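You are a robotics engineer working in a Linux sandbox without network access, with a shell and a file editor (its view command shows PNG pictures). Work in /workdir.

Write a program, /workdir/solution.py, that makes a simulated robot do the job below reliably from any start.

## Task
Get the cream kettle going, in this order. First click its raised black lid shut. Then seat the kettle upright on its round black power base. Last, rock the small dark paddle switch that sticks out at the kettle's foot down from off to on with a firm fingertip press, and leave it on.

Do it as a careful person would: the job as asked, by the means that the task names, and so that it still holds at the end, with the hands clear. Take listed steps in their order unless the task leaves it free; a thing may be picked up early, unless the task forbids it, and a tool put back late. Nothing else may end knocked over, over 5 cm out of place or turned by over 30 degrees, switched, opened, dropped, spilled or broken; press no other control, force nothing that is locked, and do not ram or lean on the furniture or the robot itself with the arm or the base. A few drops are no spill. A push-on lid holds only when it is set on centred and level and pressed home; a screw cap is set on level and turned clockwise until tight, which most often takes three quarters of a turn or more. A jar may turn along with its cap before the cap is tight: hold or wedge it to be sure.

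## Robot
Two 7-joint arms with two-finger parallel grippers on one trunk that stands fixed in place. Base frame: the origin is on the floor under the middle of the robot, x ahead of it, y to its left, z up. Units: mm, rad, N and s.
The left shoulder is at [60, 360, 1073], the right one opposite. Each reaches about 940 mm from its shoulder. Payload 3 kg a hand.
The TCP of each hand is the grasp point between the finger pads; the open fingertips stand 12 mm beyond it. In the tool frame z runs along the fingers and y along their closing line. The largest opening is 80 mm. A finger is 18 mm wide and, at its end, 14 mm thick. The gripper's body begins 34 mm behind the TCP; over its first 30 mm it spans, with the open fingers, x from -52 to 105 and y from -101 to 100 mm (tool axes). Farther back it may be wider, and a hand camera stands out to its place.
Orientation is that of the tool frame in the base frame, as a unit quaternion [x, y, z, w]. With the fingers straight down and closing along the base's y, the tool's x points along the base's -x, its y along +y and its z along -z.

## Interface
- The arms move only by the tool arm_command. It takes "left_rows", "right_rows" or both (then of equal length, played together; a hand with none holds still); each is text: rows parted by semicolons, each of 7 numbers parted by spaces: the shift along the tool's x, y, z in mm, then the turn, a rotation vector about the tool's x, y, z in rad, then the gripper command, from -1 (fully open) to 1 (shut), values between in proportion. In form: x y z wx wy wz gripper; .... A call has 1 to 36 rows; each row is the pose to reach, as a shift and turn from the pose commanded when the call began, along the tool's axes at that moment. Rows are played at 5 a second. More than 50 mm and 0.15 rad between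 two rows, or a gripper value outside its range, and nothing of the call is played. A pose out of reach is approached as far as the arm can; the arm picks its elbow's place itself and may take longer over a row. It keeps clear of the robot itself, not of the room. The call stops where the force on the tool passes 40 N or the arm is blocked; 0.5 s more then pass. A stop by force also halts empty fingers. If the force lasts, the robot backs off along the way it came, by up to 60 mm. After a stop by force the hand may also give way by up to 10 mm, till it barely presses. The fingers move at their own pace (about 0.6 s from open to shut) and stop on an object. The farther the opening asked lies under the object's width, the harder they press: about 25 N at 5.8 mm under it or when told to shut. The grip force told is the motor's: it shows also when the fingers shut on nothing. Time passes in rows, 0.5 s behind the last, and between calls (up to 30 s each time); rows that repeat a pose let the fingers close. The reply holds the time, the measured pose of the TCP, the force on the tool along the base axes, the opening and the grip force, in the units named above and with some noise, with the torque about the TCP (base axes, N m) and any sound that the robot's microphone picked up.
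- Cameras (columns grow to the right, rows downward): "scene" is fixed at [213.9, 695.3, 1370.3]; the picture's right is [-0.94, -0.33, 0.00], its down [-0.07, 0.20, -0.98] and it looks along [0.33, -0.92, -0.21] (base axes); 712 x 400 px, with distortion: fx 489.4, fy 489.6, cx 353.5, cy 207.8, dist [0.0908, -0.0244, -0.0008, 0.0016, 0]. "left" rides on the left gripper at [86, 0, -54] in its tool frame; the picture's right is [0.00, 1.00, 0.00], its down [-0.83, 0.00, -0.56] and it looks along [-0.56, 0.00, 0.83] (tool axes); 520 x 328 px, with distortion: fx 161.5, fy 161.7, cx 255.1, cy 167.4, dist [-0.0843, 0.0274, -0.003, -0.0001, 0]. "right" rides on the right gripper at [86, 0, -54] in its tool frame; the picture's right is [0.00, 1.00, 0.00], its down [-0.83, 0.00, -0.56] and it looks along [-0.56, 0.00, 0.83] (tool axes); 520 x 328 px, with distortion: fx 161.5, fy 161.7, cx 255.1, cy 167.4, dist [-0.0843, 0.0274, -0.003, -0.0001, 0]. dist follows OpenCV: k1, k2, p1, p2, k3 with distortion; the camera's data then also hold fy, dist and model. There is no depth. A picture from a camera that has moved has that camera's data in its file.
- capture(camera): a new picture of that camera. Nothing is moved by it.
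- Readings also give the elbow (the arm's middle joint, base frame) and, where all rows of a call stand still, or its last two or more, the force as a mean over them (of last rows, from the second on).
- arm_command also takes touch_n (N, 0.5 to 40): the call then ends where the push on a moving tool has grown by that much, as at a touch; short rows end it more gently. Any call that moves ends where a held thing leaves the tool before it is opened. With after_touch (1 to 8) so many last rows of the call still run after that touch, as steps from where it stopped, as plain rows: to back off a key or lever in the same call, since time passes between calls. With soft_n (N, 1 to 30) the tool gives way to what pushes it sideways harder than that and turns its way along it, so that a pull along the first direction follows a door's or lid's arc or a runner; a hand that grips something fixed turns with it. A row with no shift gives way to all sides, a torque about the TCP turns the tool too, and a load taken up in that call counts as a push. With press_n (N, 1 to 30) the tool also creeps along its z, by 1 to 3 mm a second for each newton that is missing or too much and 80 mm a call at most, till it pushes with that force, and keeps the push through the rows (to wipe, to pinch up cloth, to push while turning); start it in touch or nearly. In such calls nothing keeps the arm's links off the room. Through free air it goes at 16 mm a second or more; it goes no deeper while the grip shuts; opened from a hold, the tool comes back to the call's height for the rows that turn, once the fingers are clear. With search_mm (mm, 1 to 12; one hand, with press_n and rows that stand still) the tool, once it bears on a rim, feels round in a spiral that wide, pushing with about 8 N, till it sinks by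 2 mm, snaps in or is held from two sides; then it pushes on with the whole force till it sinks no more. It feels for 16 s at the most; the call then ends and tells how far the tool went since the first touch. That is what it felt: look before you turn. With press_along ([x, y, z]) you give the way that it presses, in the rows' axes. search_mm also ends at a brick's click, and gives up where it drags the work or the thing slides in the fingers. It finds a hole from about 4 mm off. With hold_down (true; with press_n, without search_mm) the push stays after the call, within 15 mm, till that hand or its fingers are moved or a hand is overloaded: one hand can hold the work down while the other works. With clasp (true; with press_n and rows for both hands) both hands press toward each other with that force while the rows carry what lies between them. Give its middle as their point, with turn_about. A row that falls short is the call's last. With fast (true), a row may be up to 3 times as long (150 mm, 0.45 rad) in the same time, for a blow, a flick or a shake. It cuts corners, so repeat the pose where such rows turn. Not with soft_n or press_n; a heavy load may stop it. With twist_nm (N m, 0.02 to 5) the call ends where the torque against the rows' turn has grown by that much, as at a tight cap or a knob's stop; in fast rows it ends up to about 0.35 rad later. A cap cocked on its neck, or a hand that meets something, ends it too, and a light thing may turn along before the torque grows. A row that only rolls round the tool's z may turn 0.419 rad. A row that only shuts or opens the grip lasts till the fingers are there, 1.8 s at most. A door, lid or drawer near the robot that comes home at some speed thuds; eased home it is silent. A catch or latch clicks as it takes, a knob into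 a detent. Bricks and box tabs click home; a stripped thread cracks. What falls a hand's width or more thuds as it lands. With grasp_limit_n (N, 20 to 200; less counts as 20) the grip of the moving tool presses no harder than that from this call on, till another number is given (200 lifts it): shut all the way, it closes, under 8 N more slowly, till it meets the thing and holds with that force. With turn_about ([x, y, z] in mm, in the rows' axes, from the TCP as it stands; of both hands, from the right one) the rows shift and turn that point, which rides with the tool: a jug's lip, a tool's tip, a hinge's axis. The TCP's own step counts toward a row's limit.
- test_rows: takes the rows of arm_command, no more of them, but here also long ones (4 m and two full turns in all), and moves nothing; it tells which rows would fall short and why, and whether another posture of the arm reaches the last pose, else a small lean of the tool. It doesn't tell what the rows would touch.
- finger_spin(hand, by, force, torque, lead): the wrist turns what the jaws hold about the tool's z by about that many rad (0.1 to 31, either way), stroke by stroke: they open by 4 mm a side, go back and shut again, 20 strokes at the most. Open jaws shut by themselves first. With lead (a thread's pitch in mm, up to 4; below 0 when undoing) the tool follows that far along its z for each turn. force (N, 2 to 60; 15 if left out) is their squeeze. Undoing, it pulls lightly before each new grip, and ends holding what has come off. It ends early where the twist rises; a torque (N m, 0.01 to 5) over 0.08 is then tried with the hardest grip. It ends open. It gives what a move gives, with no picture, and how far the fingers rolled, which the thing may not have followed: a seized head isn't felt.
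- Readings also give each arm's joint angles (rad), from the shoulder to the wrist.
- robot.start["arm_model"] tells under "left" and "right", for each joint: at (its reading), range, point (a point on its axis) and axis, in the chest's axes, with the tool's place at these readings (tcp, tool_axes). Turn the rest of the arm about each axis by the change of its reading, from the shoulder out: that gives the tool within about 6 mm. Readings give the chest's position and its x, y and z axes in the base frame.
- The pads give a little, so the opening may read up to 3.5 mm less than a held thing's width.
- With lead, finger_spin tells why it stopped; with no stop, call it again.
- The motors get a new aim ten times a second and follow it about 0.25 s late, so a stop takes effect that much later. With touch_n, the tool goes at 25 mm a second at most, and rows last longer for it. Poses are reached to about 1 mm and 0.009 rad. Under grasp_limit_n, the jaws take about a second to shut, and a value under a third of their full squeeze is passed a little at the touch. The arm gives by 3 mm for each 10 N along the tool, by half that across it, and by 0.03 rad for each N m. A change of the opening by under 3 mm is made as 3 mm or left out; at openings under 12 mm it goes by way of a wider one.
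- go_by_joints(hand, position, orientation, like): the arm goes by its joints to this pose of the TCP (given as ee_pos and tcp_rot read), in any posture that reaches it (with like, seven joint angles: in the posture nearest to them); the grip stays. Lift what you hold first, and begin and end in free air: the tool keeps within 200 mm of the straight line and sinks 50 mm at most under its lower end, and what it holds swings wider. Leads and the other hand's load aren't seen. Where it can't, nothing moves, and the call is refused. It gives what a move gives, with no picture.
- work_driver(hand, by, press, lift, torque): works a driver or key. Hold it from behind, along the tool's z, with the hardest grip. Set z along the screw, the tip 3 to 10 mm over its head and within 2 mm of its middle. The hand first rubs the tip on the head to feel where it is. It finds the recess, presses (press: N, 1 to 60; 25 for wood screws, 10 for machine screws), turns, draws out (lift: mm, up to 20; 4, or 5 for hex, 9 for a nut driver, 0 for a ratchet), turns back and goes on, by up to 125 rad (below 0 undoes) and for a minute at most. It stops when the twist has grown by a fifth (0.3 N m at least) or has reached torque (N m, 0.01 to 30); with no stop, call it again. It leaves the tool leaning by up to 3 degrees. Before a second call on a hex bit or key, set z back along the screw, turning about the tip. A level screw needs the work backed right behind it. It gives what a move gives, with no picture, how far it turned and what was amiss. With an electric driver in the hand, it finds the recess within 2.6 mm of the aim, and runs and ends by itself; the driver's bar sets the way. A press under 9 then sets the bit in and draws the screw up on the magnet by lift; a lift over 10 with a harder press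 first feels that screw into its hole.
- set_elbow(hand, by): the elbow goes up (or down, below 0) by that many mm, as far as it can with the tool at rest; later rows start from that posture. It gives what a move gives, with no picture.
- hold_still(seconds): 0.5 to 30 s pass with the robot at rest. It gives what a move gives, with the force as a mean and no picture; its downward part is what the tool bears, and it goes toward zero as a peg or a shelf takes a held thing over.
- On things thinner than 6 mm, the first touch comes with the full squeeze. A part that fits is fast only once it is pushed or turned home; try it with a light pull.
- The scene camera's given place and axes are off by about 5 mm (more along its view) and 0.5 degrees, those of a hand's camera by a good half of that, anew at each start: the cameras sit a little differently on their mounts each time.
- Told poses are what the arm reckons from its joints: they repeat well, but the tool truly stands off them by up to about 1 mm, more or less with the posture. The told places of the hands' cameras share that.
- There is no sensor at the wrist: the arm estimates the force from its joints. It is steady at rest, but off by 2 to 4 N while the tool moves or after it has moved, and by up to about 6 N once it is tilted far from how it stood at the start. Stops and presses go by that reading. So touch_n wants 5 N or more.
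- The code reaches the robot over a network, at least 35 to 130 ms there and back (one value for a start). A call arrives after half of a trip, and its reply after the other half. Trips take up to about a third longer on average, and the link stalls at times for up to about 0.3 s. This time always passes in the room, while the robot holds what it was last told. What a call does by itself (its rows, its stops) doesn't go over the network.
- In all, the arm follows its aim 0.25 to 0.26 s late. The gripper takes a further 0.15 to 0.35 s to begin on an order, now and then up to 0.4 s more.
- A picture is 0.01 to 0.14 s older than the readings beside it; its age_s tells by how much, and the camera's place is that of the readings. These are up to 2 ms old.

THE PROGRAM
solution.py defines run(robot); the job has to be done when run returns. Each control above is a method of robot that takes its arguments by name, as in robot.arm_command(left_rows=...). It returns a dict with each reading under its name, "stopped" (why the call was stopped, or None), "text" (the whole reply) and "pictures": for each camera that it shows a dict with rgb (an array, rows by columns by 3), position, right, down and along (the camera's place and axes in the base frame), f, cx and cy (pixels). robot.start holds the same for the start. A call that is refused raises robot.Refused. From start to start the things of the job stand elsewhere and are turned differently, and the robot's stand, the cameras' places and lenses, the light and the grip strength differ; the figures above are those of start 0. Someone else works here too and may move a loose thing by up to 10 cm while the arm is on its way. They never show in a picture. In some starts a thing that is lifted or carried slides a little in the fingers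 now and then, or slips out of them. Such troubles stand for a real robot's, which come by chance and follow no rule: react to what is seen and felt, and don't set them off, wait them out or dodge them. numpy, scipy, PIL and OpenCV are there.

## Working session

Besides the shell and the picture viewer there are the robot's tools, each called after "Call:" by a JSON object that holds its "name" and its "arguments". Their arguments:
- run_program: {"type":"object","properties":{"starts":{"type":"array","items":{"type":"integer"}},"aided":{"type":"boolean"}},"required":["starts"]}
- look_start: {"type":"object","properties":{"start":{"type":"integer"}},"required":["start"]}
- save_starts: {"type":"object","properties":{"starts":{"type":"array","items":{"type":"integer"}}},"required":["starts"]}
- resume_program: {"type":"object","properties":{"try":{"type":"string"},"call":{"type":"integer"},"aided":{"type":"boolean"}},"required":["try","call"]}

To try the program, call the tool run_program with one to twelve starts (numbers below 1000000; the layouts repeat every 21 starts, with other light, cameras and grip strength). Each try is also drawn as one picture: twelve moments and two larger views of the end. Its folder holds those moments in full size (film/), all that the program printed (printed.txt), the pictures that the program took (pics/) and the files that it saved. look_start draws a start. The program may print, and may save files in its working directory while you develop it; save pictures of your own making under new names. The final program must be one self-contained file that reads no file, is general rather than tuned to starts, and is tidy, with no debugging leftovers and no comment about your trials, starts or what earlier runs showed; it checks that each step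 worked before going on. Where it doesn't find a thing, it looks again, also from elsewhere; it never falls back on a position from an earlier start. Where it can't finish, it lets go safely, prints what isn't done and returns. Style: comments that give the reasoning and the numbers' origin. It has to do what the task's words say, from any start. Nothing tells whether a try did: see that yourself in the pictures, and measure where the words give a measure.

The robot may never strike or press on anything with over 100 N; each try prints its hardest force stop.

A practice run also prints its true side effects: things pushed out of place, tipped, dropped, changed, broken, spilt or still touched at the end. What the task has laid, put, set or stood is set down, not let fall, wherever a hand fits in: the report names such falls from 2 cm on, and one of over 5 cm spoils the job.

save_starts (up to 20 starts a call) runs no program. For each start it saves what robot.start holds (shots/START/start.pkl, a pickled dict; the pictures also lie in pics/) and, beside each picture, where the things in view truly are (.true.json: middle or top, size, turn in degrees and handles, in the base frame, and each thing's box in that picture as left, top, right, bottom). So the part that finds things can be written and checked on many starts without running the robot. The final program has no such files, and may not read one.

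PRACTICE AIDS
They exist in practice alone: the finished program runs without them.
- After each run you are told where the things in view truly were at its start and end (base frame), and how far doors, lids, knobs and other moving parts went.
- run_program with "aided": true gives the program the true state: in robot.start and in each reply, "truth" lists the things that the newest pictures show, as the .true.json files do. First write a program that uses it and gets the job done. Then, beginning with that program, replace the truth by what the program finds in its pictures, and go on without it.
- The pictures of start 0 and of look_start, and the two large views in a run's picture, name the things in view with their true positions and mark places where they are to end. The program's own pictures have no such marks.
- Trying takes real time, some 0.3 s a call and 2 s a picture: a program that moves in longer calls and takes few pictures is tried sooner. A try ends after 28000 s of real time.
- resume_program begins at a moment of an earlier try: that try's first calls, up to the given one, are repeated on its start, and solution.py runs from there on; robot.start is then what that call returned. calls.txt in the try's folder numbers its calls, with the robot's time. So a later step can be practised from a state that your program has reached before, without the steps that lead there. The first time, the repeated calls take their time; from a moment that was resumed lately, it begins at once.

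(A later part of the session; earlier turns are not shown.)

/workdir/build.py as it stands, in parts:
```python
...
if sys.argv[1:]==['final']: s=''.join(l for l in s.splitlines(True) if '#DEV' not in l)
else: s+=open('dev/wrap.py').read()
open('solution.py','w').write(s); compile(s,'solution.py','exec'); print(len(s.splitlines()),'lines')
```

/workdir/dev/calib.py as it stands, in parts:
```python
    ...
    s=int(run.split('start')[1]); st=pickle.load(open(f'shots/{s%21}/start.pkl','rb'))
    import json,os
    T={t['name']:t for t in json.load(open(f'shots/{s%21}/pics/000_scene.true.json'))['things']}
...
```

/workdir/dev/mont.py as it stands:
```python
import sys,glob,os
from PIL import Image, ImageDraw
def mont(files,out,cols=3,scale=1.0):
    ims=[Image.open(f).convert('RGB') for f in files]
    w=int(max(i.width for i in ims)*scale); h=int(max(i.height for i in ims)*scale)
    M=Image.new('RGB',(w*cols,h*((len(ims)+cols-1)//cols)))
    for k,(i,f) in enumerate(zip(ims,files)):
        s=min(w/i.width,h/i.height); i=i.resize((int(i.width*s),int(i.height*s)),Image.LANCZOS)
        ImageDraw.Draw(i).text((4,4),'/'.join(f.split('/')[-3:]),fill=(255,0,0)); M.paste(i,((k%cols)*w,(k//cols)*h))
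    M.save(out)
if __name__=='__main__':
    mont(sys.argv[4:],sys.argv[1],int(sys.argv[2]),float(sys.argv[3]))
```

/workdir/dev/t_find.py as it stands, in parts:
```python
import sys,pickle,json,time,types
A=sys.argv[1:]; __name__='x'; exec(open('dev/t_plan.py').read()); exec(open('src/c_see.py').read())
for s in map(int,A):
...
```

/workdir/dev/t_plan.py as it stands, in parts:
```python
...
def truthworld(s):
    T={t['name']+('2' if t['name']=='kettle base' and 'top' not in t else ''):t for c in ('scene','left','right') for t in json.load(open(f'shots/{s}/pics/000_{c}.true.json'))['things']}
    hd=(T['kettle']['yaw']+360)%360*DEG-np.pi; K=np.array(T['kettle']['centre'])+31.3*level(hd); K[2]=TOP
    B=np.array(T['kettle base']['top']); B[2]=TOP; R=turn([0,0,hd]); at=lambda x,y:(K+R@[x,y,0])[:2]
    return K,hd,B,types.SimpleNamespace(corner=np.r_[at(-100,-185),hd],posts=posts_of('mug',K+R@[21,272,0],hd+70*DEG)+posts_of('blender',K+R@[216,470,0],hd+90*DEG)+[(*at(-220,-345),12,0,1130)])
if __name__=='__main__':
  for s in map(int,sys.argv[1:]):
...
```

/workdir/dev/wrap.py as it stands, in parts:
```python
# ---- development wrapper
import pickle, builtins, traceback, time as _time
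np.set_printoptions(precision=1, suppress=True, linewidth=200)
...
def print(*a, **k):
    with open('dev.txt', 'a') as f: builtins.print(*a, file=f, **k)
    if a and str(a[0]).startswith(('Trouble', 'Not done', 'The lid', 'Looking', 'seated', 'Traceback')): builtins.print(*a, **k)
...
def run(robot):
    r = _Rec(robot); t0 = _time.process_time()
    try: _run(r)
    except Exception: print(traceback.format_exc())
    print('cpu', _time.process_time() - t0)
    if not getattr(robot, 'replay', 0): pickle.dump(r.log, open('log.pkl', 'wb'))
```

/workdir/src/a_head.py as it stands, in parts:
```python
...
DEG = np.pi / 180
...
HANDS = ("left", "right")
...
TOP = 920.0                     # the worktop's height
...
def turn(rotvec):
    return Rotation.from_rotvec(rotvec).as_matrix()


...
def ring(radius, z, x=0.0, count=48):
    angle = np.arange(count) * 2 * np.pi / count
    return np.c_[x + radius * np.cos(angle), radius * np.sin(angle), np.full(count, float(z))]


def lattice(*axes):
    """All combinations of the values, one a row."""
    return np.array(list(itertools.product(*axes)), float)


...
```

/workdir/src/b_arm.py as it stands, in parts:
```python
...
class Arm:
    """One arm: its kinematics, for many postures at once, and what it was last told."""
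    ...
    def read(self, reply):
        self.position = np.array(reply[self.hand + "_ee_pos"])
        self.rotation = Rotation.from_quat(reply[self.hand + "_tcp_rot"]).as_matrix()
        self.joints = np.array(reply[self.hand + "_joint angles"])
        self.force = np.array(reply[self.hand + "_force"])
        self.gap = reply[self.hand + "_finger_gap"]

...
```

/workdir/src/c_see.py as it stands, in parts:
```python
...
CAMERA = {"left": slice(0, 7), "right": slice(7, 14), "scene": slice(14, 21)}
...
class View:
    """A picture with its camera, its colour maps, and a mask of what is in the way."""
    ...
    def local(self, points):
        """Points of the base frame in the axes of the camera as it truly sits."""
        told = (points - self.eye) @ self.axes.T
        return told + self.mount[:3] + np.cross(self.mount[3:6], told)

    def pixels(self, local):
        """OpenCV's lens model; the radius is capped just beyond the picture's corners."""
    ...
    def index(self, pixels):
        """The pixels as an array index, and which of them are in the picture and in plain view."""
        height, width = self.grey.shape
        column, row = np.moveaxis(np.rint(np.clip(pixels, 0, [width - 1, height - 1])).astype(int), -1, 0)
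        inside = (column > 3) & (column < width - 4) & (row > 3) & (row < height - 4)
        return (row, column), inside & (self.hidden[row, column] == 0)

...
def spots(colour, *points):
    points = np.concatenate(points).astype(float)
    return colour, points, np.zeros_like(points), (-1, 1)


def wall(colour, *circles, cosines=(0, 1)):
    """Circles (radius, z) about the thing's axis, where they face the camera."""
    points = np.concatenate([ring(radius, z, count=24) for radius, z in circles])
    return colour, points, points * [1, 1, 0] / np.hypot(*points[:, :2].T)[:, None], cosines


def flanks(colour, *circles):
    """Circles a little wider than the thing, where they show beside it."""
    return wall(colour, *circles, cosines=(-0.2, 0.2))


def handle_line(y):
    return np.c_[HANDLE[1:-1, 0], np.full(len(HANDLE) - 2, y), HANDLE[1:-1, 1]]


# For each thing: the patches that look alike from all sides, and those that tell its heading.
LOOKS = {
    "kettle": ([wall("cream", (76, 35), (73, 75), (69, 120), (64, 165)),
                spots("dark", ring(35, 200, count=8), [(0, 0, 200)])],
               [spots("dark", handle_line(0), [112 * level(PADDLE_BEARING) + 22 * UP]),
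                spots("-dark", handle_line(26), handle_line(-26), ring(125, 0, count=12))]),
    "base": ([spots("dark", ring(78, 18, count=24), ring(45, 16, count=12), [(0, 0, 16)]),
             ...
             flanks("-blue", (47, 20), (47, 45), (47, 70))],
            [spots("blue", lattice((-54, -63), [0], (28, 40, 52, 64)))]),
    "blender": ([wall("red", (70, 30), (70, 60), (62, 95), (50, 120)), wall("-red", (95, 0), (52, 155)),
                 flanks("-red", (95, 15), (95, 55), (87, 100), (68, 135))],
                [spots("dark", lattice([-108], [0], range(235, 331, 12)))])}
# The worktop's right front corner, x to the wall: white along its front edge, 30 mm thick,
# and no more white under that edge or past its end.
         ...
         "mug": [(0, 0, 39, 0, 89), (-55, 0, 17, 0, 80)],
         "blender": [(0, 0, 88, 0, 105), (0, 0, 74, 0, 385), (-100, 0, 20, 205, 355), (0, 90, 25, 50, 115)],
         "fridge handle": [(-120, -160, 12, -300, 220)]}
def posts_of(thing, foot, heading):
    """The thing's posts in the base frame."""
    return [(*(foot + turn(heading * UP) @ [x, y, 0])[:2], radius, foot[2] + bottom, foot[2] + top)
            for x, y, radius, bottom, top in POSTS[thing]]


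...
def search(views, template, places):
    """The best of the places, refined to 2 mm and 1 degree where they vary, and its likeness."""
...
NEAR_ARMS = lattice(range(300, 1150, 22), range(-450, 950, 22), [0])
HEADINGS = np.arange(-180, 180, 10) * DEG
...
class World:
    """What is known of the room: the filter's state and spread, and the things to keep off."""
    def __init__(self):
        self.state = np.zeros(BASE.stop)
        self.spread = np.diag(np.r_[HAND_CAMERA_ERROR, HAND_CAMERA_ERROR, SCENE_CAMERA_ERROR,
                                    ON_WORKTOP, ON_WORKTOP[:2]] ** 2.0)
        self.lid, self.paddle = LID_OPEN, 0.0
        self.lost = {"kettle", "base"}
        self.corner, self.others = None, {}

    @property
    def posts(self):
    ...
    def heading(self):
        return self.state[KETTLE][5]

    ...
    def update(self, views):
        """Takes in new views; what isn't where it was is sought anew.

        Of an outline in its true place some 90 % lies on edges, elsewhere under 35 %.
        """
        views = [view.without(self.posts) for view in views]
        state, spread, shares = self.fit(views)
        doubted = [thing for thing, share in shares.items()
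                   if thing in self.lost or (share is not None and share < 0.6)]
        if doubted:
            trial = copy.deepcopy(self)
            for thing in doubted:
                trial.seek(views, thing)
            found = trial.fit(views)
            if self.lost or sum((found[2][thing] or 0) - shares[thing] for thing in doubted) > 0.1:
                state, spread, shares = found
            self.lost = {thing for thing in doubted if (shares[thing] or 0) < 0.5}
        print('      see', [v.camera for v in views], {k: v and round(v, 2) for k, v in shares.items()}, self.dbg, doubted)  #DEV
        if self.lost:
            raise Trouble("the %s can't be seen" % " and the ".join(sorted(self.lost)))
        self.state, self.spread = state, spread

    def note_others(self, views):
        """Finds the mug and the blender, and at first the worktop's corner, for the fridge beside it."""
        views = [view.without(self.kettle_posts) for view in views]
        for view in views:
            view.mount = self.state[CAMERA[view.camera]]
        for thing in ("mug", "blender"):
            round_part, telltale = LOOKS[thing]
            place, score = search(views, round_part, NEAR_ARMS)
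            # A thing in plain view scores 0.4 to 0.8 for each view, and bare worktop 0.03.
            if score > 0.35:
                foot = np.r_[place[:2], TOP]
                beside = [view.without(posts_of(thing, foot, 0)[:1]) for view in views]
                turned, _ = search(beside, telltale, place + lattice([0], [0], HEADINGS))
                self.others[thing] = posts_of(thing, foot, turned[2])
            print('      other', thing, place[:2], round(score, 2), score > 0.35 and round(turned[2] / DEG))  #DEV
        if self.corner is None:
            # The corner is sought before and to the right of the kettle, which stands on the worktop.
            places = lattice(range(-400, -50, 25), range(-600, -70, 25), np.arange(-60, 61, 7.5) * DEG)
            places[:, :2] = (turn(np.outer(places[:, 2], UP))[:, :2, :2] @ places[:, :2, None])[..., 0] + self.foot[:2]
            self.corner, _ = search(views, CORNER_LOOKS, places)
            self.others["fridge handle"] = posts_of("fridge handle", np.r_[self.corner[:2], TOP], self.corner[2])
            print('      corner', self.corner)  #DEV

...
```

View /tmp/m.png

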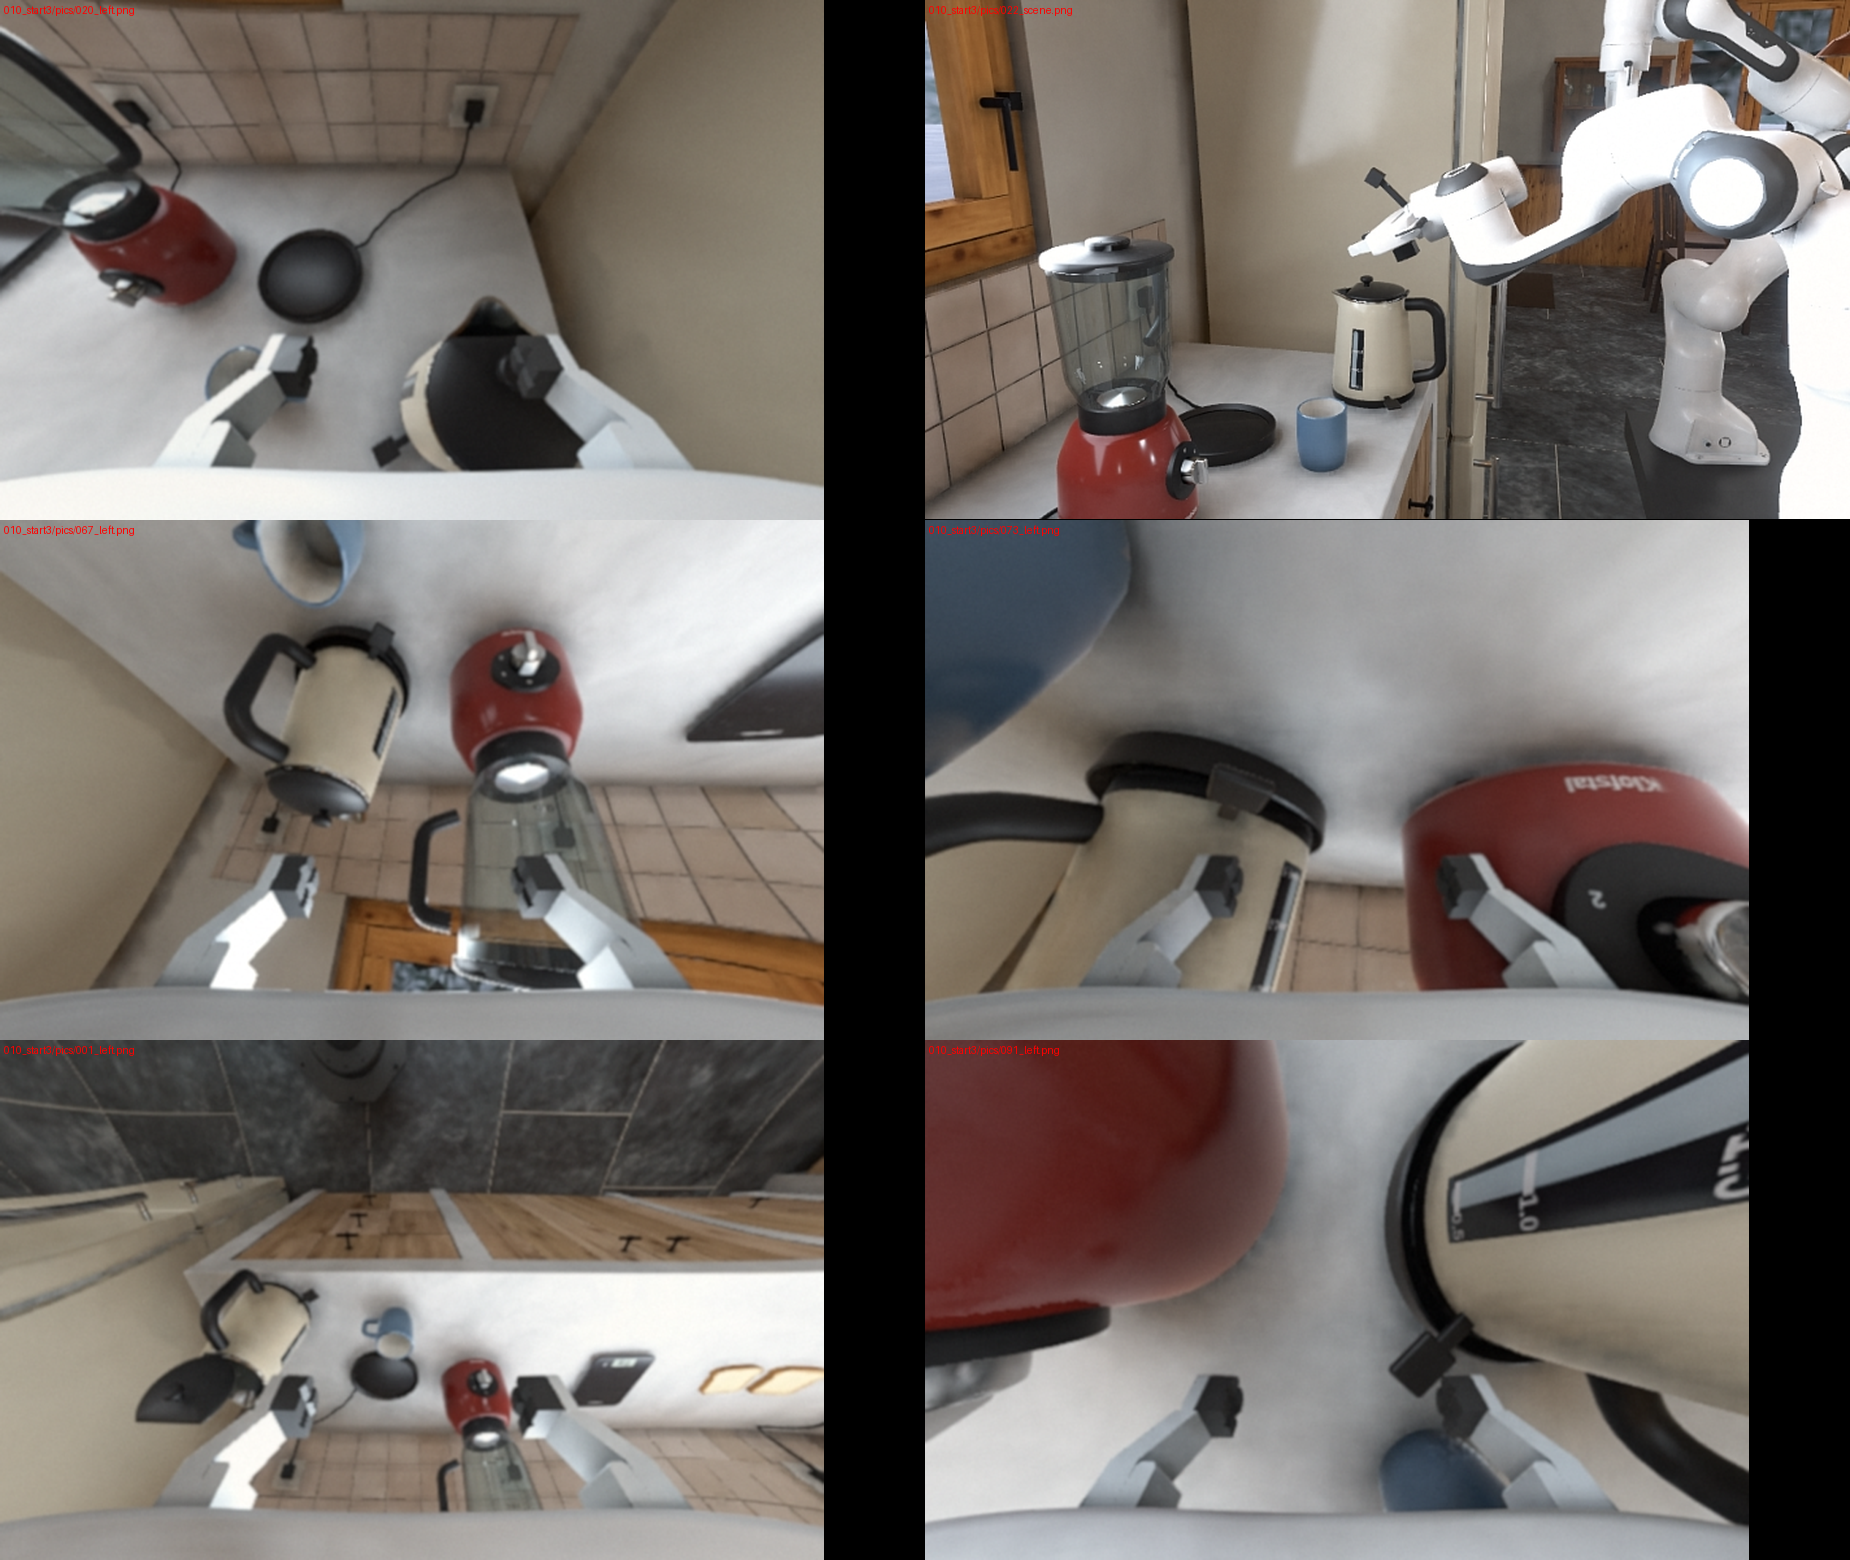

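```bash
cd /workdir && cat > dev/t_blend.py <<'E'
import sys,glob,json
exec(''.join(open('src/'+f).read() for f in ('a_head.py','b_arm.py','c_see.py')))
from PIL import Image
def load(f):
    p=json.load(open(f[:-4]+'.json')); p['rgb']=np.array(Image.open(f).convert('RGB')); return View(f.split('_')[-1][:-4],p,[],np.zeros(29))
P='runs/010_start3/pics/'
C=np.array([900,400,920.])
outs=[]
for n in ('022_scene','020_left','067_left','001_left','073_left','091_left','025_left','085_left'):
    v=load(P+n+'.png'); S=4
    im=cv2.resize(v.picture['rgb'],None,fx=S,fy=S,interpolation=cv2.INTER_CUBIC)
    def draw(pts,col):
        l=v.local(pts); px=(v.pixels(l)[l[:,2]>20]+.5)*S-.5
        for p in px:
            if np.abs(p).max()<5000: cv2.circle(im,tuple(int(round(x)) for x in p),1,col,-1)
    for r,z in ((78,5),(83,50),(80,90),(66,125),(50,148)): draw(ring(r,z,count=90)+C,(0,255,0))
    for x,r in ((-84,34),(-112,13)):
        draw(ring(r,x,count=60)[:,::-1]+C+[0,0,85],(0,255,255))
    c=(v.pixels(v.local(C+[0,0,80]))*S).astype(int); h=350
    im=cv2.copyMakeBorder(im,900,900,900,900,0); c=np.clip(c,0,[im.shape[1]-1800,im.shape[0]-1800])+900
    outs.append(cv2.resize(im[c[1]-h:c[1]+h,c[0]-h:c[0]+h] if n not in('073_left','091_left') else im[900:-900,900:-900],(480,480),interpolation=cv2.INTER_AREA))
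Image.fromarray(np.vstack([np.hstack(outs[:4]),np.hstack(outs[4:])])).save('/tmp/m.png')
E
python3 dev/t_blend.py
```

```text
(no output)
```

View /tmp/m.png

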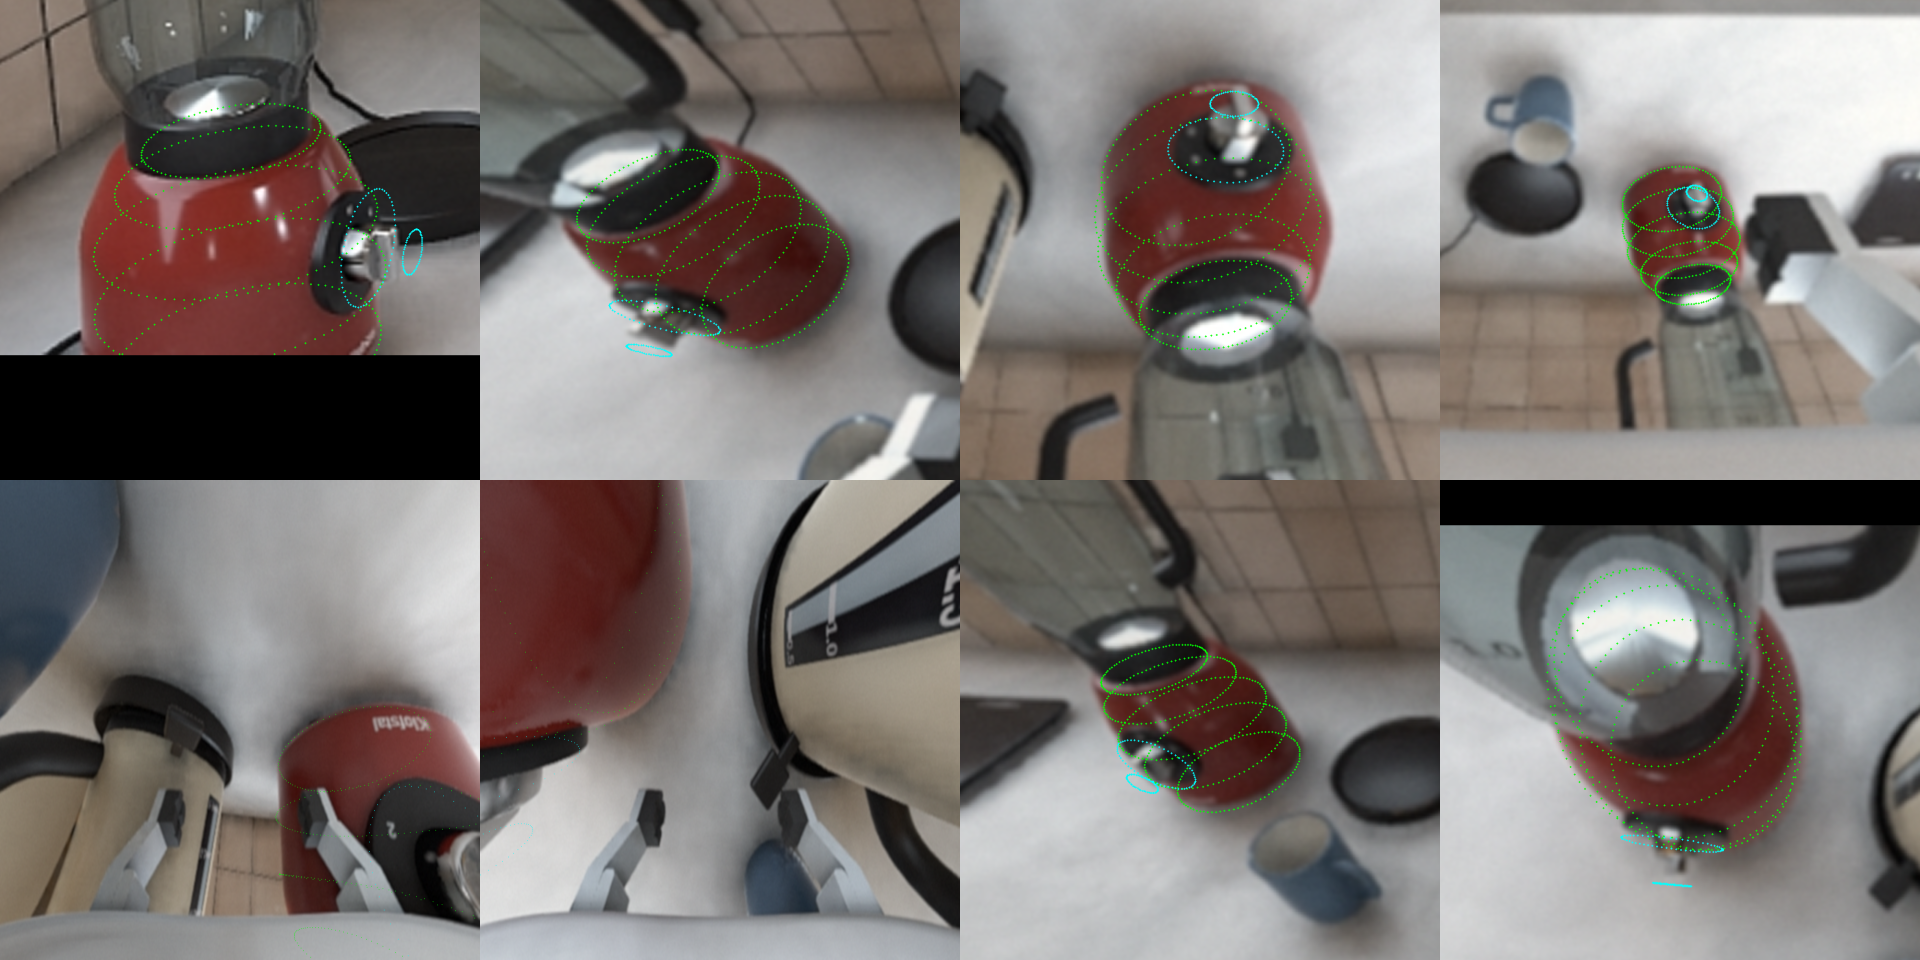

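```bash
cd /workdir && python3 - <<'E'
import re
p='src/c_see.py'; s=open(p).read()
old=s[s.index('''    "blender": ([wall("red"'''):s.index("# The worktop's right front corner")]
new='''    "blender": ([wall("red", (72, 30), (72, 60), (68, 95), (55, 125)), wall("-red", (95, 0), (52, 158)),
                 flanks("-red", (95, 15), (95, 55), (89, 100), (70, 138))],
                [("dark", DIAL, np.tile([-1.0, 0, 0], (len(DIAL), 1)), (0, 1)),
                 spots("dark", lattice([0], [-108], range(235, 331, 12)))])}
'''
s=s.replace(old,new)
s=s.replace('''# For each thing: the patches that look alike''','''DIAL = ring(27, -82, 85, count=16)[:, ::-1]     # the blender's dial plate, round its knob
# For each thing: the patches that look alike''')
s=s.replace('''         "blender": [(0, 0, 88, 0, 105), (0, 0, 74, 0, 385), (-100, 0, 20, 205, 355), (0, 90, 25, 50, 115)],''',
'''         # The dial's knob turns at the least brush, so it gets 15 mm more room than it takes.
         "blender": [(0, 0, 88, 0, 105), (0, 0, 74, 0, 385), (0, -100, 20, 205, 355), (-94, 0, 30, 55, 115)],''')
old=s[s.index('''        for thing in ("mug", "blender"):'''):s.index("        if self.corner is None:")]
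new='''        for thing, sightings in self.sightings.items():
            round_part, telltale = LOOKS[thing]
            place, score = search(views, round_part, NEAR_ARMS)
            # A thing in plain view scores 0.4 to 0.8 for each view, and bare worktop 0.03.
            if score < 0.35:
                continue
            # Earlier views still count unless the thing has moved since.
            if sightings and np.hypot(*(place[:2] - self.others[thing][0][:2])) > 30:
                sightings.clear()
            sightings[:] = sightings[-9:] + views
            place, _ = search(sightings, round_part, place + lattice((-9, 0, 9), (-9, 0, 9), [0]))
            place, _ = search(sightings, telltale, place + lattice([0], [0], HEADINGS))
            self.others[thing] = posts_of(thing, np.r_[place[:2], TOP], place[2])
            print('      other', thing, place[:2], round(score, 2), round(place[2] / DEG), len(sightings))  #DEV
'''
s=s.replace(old,new)
s=s.replace('''        self.corner, self.others = None, {}
''','''        self.corner, self.others = None, {}
        self.sightings = {"mug": [], "blender": []}
''')
s=s.replace('''            trial = copy.deepcopy(self)
''','''            trial = copy.copy(self)
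            trial.state, trial.spread = self.state.copy(), self.spread.copy()
''')
open(p,'w').write(s)
p='dev/wrap.py'; s=open(p).read()
s=s.replace("pickle.dump(r.log, open('log.pkl', 'wb'))","open('log.json', 'w').write(json.dumps([(n, k, {a: ({c: {x: y for x, y in q.items() if x != 'rgb'} for c, q in b.items()} if a == 'pictures' else b) for a, b in rep.items()}) for n, k, rep in r.log], default=lambda o: o.tolist()))").replace('import pickle,','import json,')
open(p,'w').write(s)
E
grep -n "beside\|def search" -A0 src/c_see.py; cat dev/t_find.py
```

```text
138:    """Circles a little wider than the thing, where they show beside it."""
--
203:def search(views, template, places):
--
433:        """Finds the mug and the blender, and at first the worktop's corner, for the fridge beside it."""
import sys,pickle,json,time,types
A=sys.argv[1:]; __name__='x'; exec(open('dev/t_plan.py').read()); exec(open('src/c_see.py').read())
for s in map(int,A):
    st=pickle.load(open(f'shots/{s}/start.pkl','rb')); arms=[Arm(st,h) for h in HANDS]; K,hd,B,tw=truthworld(s); t0=time.time()
    w=World(); V=[View(c,p,arms,w.state) for c,p in st['pictures'].items()]; R=turn([0,0,-hd])[:2,:2]
    k,sk=find(V,'kettle')
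    w.place(KETTLE,[*k[:2],TOP,0,0,k[2]],ON_WORKTOP)
    keep=[v.hidden.copy() for v in V]
    for v in V:
        parts,rot,pl=w.things(w.state)[1]
        for n in (('foot','body'),('lid','mouth'),('handle',)): v.hide(np.concatenate([p[1] for p in parts if p[0] in n])@rot.T+pl)
    b,sb=find(V,'base'); m,sm=find(V,'mug'); bl,sl=find(V,'blender')
    c,sc=search(V,CORNER_LOOKS,np.r_[k[:2],0]+lattice(range(-400,201,25),range(-500,101,25),np.arange(-60,61,7.5)*DEG))
    for v,h in zip(V,keep): v.hidden=h
    w.place(BASE,b[:2],ON_WORKTOP[:2]); t1=time.time()
    x,P,seen=w.fit(V)
    f=lambda p:'(%4.0f %4.0f)'%tuple(R@(p[:2]-K[:2]))
    print('%2d B (%3.0f %3.0f) %.2f c %s %3.0f %.2f'%(s,*(b[:2]-B[:2]),sb,f(c),(c[2]-hd)/DEG,sc),
      '%.2f %.2f'%(seen[0][1],seen[1][1]))
```

```bash
cd /workdir && python3 - <<'E'
p='src/c_see.py'; s=open(p).read()
s=s.replace('''def handle_line(y):''','''def behind(colour, points, cosines):
    """Points that stand out toward the thing's -x."""
    return colour, points, np.tile([-1.0, 0, 0], (len(points), 1)), cosines


def handle_line(y):''')
s=s.replace('''[("dark", DIAL, np.tile([-1.0, 0, 0], (len(DIAL), 1)), (0, 1)),
''','''[behind("dark", ring(27, -82, 85, count=16)[:, ::-1], (0, 1)),
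''')
s=s.replace('''DIAL = ring(27, -82, 85, count=16)[:, ::-1]     # the blender's dial plate, round its knob
''','')
s=s.replace('''[spots("blue", lattice((-54, -63), [0], (28, 40, 52, 64)))]''','''[behind("blue", lattice((-54, -63), [0], (28, 40, 52, 64)), (-0.6, 0.6))]''')
s=s.replace("# For each thing: the patches that look alike from all sides, and those that tell its heading.","# For each thing: the patches that look alike from all sides, and those that tell its heading\n# (the handles, the paddle, and the dark plate round the blender's dial).")
open(p,'w').write(s)
p='dev/t_plan.py'; s=open(p).read()
s=s[:s.index("if __name__")]
s=s.replace("posts_of('blender',K+R@[216,470,0],hd+90*DEG)","posts_of('blender',K+R@[229,471,0],hd)")
open(p,'w').write(s)
E
cat > dev/t_find.py <<'E'
import sys
A=sys.argv[1:]; exec(open('dev/t_plan.py').read().replace("open('src/'+f).read()","''.join(l for l in open('src/'+f) if '#DEV' not in l)"))
for s in map(int,A):
    st=pickle.load(open(f'shots/{s}/start.pkl','rb')); arms=[Arm(st,h) for h in HANDS]; K,hd,B,tw=truthworld(s); t0=time.time()
    w=World(); V=[View(c,p,arms,w.state) for c,p in st['pictures'].items()]; R=turn([0,0,-hd])[:2,:2]
    w.update(V); w.note_others(V)
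    f=lambda p:'(%4.0f %4.0f)'%tuple(R@(np.array(p[:2])-K[:2]))
    def h(n,i):
        d=np.array(w.others[n][0][:2])-w.others[n][i][:2]; return (np.arctan2(d[1],d[0])-hd)/DEG
    print('%2d K %s B %s c %s %3.0f'%(s,f(w.foot),(w.base-B)[:2],f(w.corner),(w.corner[2]-hd)/DEG),*['%s %s %4.0f'%(n,f(w.others[n][0]),h(n,-1)) if n in w.others else n+' NONE' for n in('mug','blender')],'%.1fs'%(time.time()-t0))
E
export OMP_NUM_THREADS=1; (python3 dev/t_find.py $(seq 0 19) > /tmp/a.txt & python3 dev/t_find.py $(seq 20 39) > /tmp/b.txt; wait); cat /tmp/a.txt /tmp/b.txt
```

```text
 0 K (  -1   -2) B [ 0.15 -2.92] c (-115 -181)   0 mug (  24  270)   42 blender ( 222  466)   -2 5.2s
 1 K (   2   -1) B [ 1.78 -0.9 ] c (-110 -172)   0 mug (  24  270)  179 blender ( 236  484)    3 4.9s
 2 K (   2   -1) B [ 3.74 -1.64] c (-108 -172)   0 mug (  26  264)  124 blender ( 222  476)    1 5.2s
 3 K (  -1    2) B [-1.34  2.  ] c (-105 -177)   0 mug (  22  270)  172 blender ( 218  472)   -2 5.2s
 4 K (  -0   -0) B [-1.15  0.01] c ( -94 -185)   2 mug (  16  274)  179 blender ( 218  474)    1 5.5s
 5 K (  -0    1) B [ 0.48 -0.04] c (-108 -176)   0 mug (  22  268)   74 blender ( 216  474)    2 5.0s
 6 K (  -1    1) B [-2.59 -0.14] c (-155  270) -70 mug (  20  269)   76 blender ( 219  471)    5 5.2s
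 7 K (   1    1) B [2.09 0.38] c (-111 -174)   0 mug (  24  270)   97 blender ( 224  468)    0 5.1s
 8 K (   1   -3) B [ 0.78 -5.41] c ( -99 -190)   0 mug (  22  272) -120 blender ( 220  466)    1 5.1s
 9 K (  -1    3) B [-1.64  3.17] c (-113 -178)   0 mug (  24  270)  166 blender ( 218  480)    3 5.0s
10 K (  -2   -4) B [-2.62 -4.47] c (-116 -179)   0 mug (  22  268)  173 blender ( 222  464)   -3 4.8s
11 K (  -1   -1) B [-0.32 -1.56] c (-113 -170)  -1 mug (  18  270) -179 blender ( 216  474)    2 3.8s
12 K (  -1    1) B [-1.44 -0.4 ] c (-109 -176)   1 mug (  20  266)   64 blender ( 222  470)    6 3.9s
13 K (  -1   -1) B [-1.05 -1.43] c (-115 -174)   0 mug (  22  268)   57 blender ( 232  484)   15 3.7s
14 K (  -0   -3) B [ 0.11 -3.22] c (-110 -194)   1 mug (  20  270)  180 blender ( 222  470)    0 4.3s
15 K (   1   -4) B [ 0.97 -4.52] c (-111 -177)   0 mug (  22  264) -115 blender ( 220  468)   -3 4.9s
16 K (   4    1) B [3.42 1.44] c (-106 -186)   0 mug (  26  272)   75 blender ( 222  484)    7 3.9s
17 K (   2    0) B [ 1.73 -0.25] c ( -98 -183)   1 mug (  24  266) -119 blender ( 220  478)    6 4.3s
18 K (   2   -0) B [ 1.78 -0.59] c ( -96 -183)   1 mug (  24  268) -122 blender ( 222  472)   -2 3.9s
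19 K (  -2   -0) B [-1.86 -0.93] c (-116 -177)   0 mug (  20  264) -110 blender ( 224  468)   -4 4.3s
20 K (  -2   -2) B [-2.   -1.77] c (-110 -179)   0 mug (  20  268)   78 blender ( 222  466)   -6 4.8s
21 K (  -3    1) B [-3.   -0.29] c (-111 -184)   0 mug (  24  268)   50 blender ( 218  474)    2 4.9s
22 K (   2    0) B [ 1.86 -0.53] c ( -94 -185)   2 mug (  22  268) -167 blender ( 222  470)   -1 5.2s
23 K (   5   -1) B [ 4.85 -2.98] c (-107 -182)   0 mug (  26  264) -128 blender ( 224  466)    1 4.9s
24 K (  -3   -2) B [-2.79 -1.71] c (-113 -173)   0 mug (  20  268) -130 blender ( 216  474)    2 5.4s
25 K (   0   -1) B [ 0.81 -1.92] c (-110 -176)   0 mug (  22  268) -128 blender ( 234  444)  -18 5.8s
26 K (  -0   -3) B [ 0.87 -4.01] c ( -90 -184)   2 mug (  24  262)   60 blender ( 220  468)    0 5.3s
27 K (   2    2) B [0.17 2.18] c (-103 -170)   0 mug (  27  267)   83 blender ( 220  475)    2 5.3s
28 K (   0    2) B [-0.29  2.43] c (-104 -169)   0 mug (  22  268) -120 blender ( 224  474)    4 5.1s
29 K (   0    1) B [0.2  0.48] c (-108 -180)   0 mug NONE blender ( 212  468)    1 5.1s
30 K (  -3    3) B [-3.59  4.72] c (-119 -170)  -1 mug (  16  272) -178 blender ( 212  478)    3 4.3s
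31 K (   1   -0) B [0.68 0.43] c (-107 -177)   0 mug (  20  272)  175 blender ( 216  478)    7 4.4s
32 K (   2   -0) B [1.55 0.31] c (-106 -189)   0 mug (  18  274) -179 blender ( 220  470)    0 4.9s
33 K (  -2    1) B [-2.28  1.82] c (-108 -182)   1 mug (  22  266)   64 blender ( 224  468)   -6 3.7s
34 K (   3   -4) B [ 4.84 -4.49] c (-103 -187)   1 mug (  24  266) -113 blender ( 230  462)   -3 4.4s
35 K (  -2   -2) B [-0.01 -3.56] c (-112 -179)   0 mug (  22  266)   74 blender ( 220  468)   -5 4.6s
36 K (   1   -1) B [ 1.93 -1.83] c (-103 -180)   0 mug (  22  270)   76 blender ( 226  466)   -2 5.1s
37 K (  -2    2) B [-3.06  1.21] c (-110 -189)   0 mug (  18  272)   73 blender ( 218  472)    2 4.5s
38 K (  -0   -4) B [-1.02 -4.42] c (-104 -185)   1 mug (  22  268)   53 blender ( 222  464)   -3 5.1s
39 K (  -1   -0) B [-0.85 -0.5 ] c (-105 -181)   1 mug (  18  268) -133 blender ( 222  468)    0 5.0s
```

```bash
cd /workdir && cat > dev/t_mug.py <<'E'
import sys
A=sys.argv[1:]; exec(open('dev/t_plan.py').read().replace("open('src/'+f).read()","''.join(l for l in open('src/'+f) if '#DEV' not in l)"))
from PIL import Image
outs=[]
for s in map(int,A):
    st=pickle.load(open(f'shots/{s}/start.pkl','rb')); arms=[Arm(st,h) for h in HANDS]; K,hd,B,tw=truthworld(s)
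    w=World(); V=[View(c,p,arms,w.state) for c,p in st['pictures'].items()]
    w.update(V); w.note_others(V); C=np.r_[w.others['mug'][0][:2],TOP]; row=[]
    for v in V:
        v.mount=w.state[CAMERA[v.camera]]; S=6
        for img in (v.picture['rgb'],np.repeat((v.colours['blue']*255).astype(np.uint8)[...,None],3,2)):
            im=cv2.resize(img,None,fx=S,fy=S,interpolation=cv2.INTER_CUBIC)
            for pts,col in ((np.r_[ring(38,0),ring(38,88)]+C,(0,255,0)),(lattice((-54,-63),[0],(28,40,52,64))@turn([0,0,hd+75*DEG]).T+C,(255,0,0))):
                for p in (v.pixels(v.local(pts))+.5)*S-.5:
                    if np.abs(p).max()<5000: cv2.circle(im,tuple(int(round(x)) for x in p),1,col,-1)
            c=(v.pixels(v.local(C+[0,0,40]))*S).astype(int); h=240 if v.camera=='scene' else 150
            c=np.clip(c,0,im.shape[1::-1])+400; im=cv2.copyMakeBorder(im,400,400,400,400,0)
            row.append(cv2.resize(im[c[1]-h:c[1]+h,c[0]-h:c[0]+h],(300,300),interpolation=cv2.INTER_AREA))
    outs.append(np.hstack(row))
Image.fromarray(np.vstack(outs)).save('/tmp/m.png')
E
OMP_NUM_THREADS=1 python3 dev/t_mug.py 1 3 8 12; python3 dev/mont.py /tmp/n.png 3 1 shots/6/pics/000_scene.png shots/6/pics/000_left.png shots/6/pics/000_right.png shots/29/pics/000_scene.png shots/29/pics/000_left.png shots/29/pics/000_right.png
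```

```text
(no output)
```

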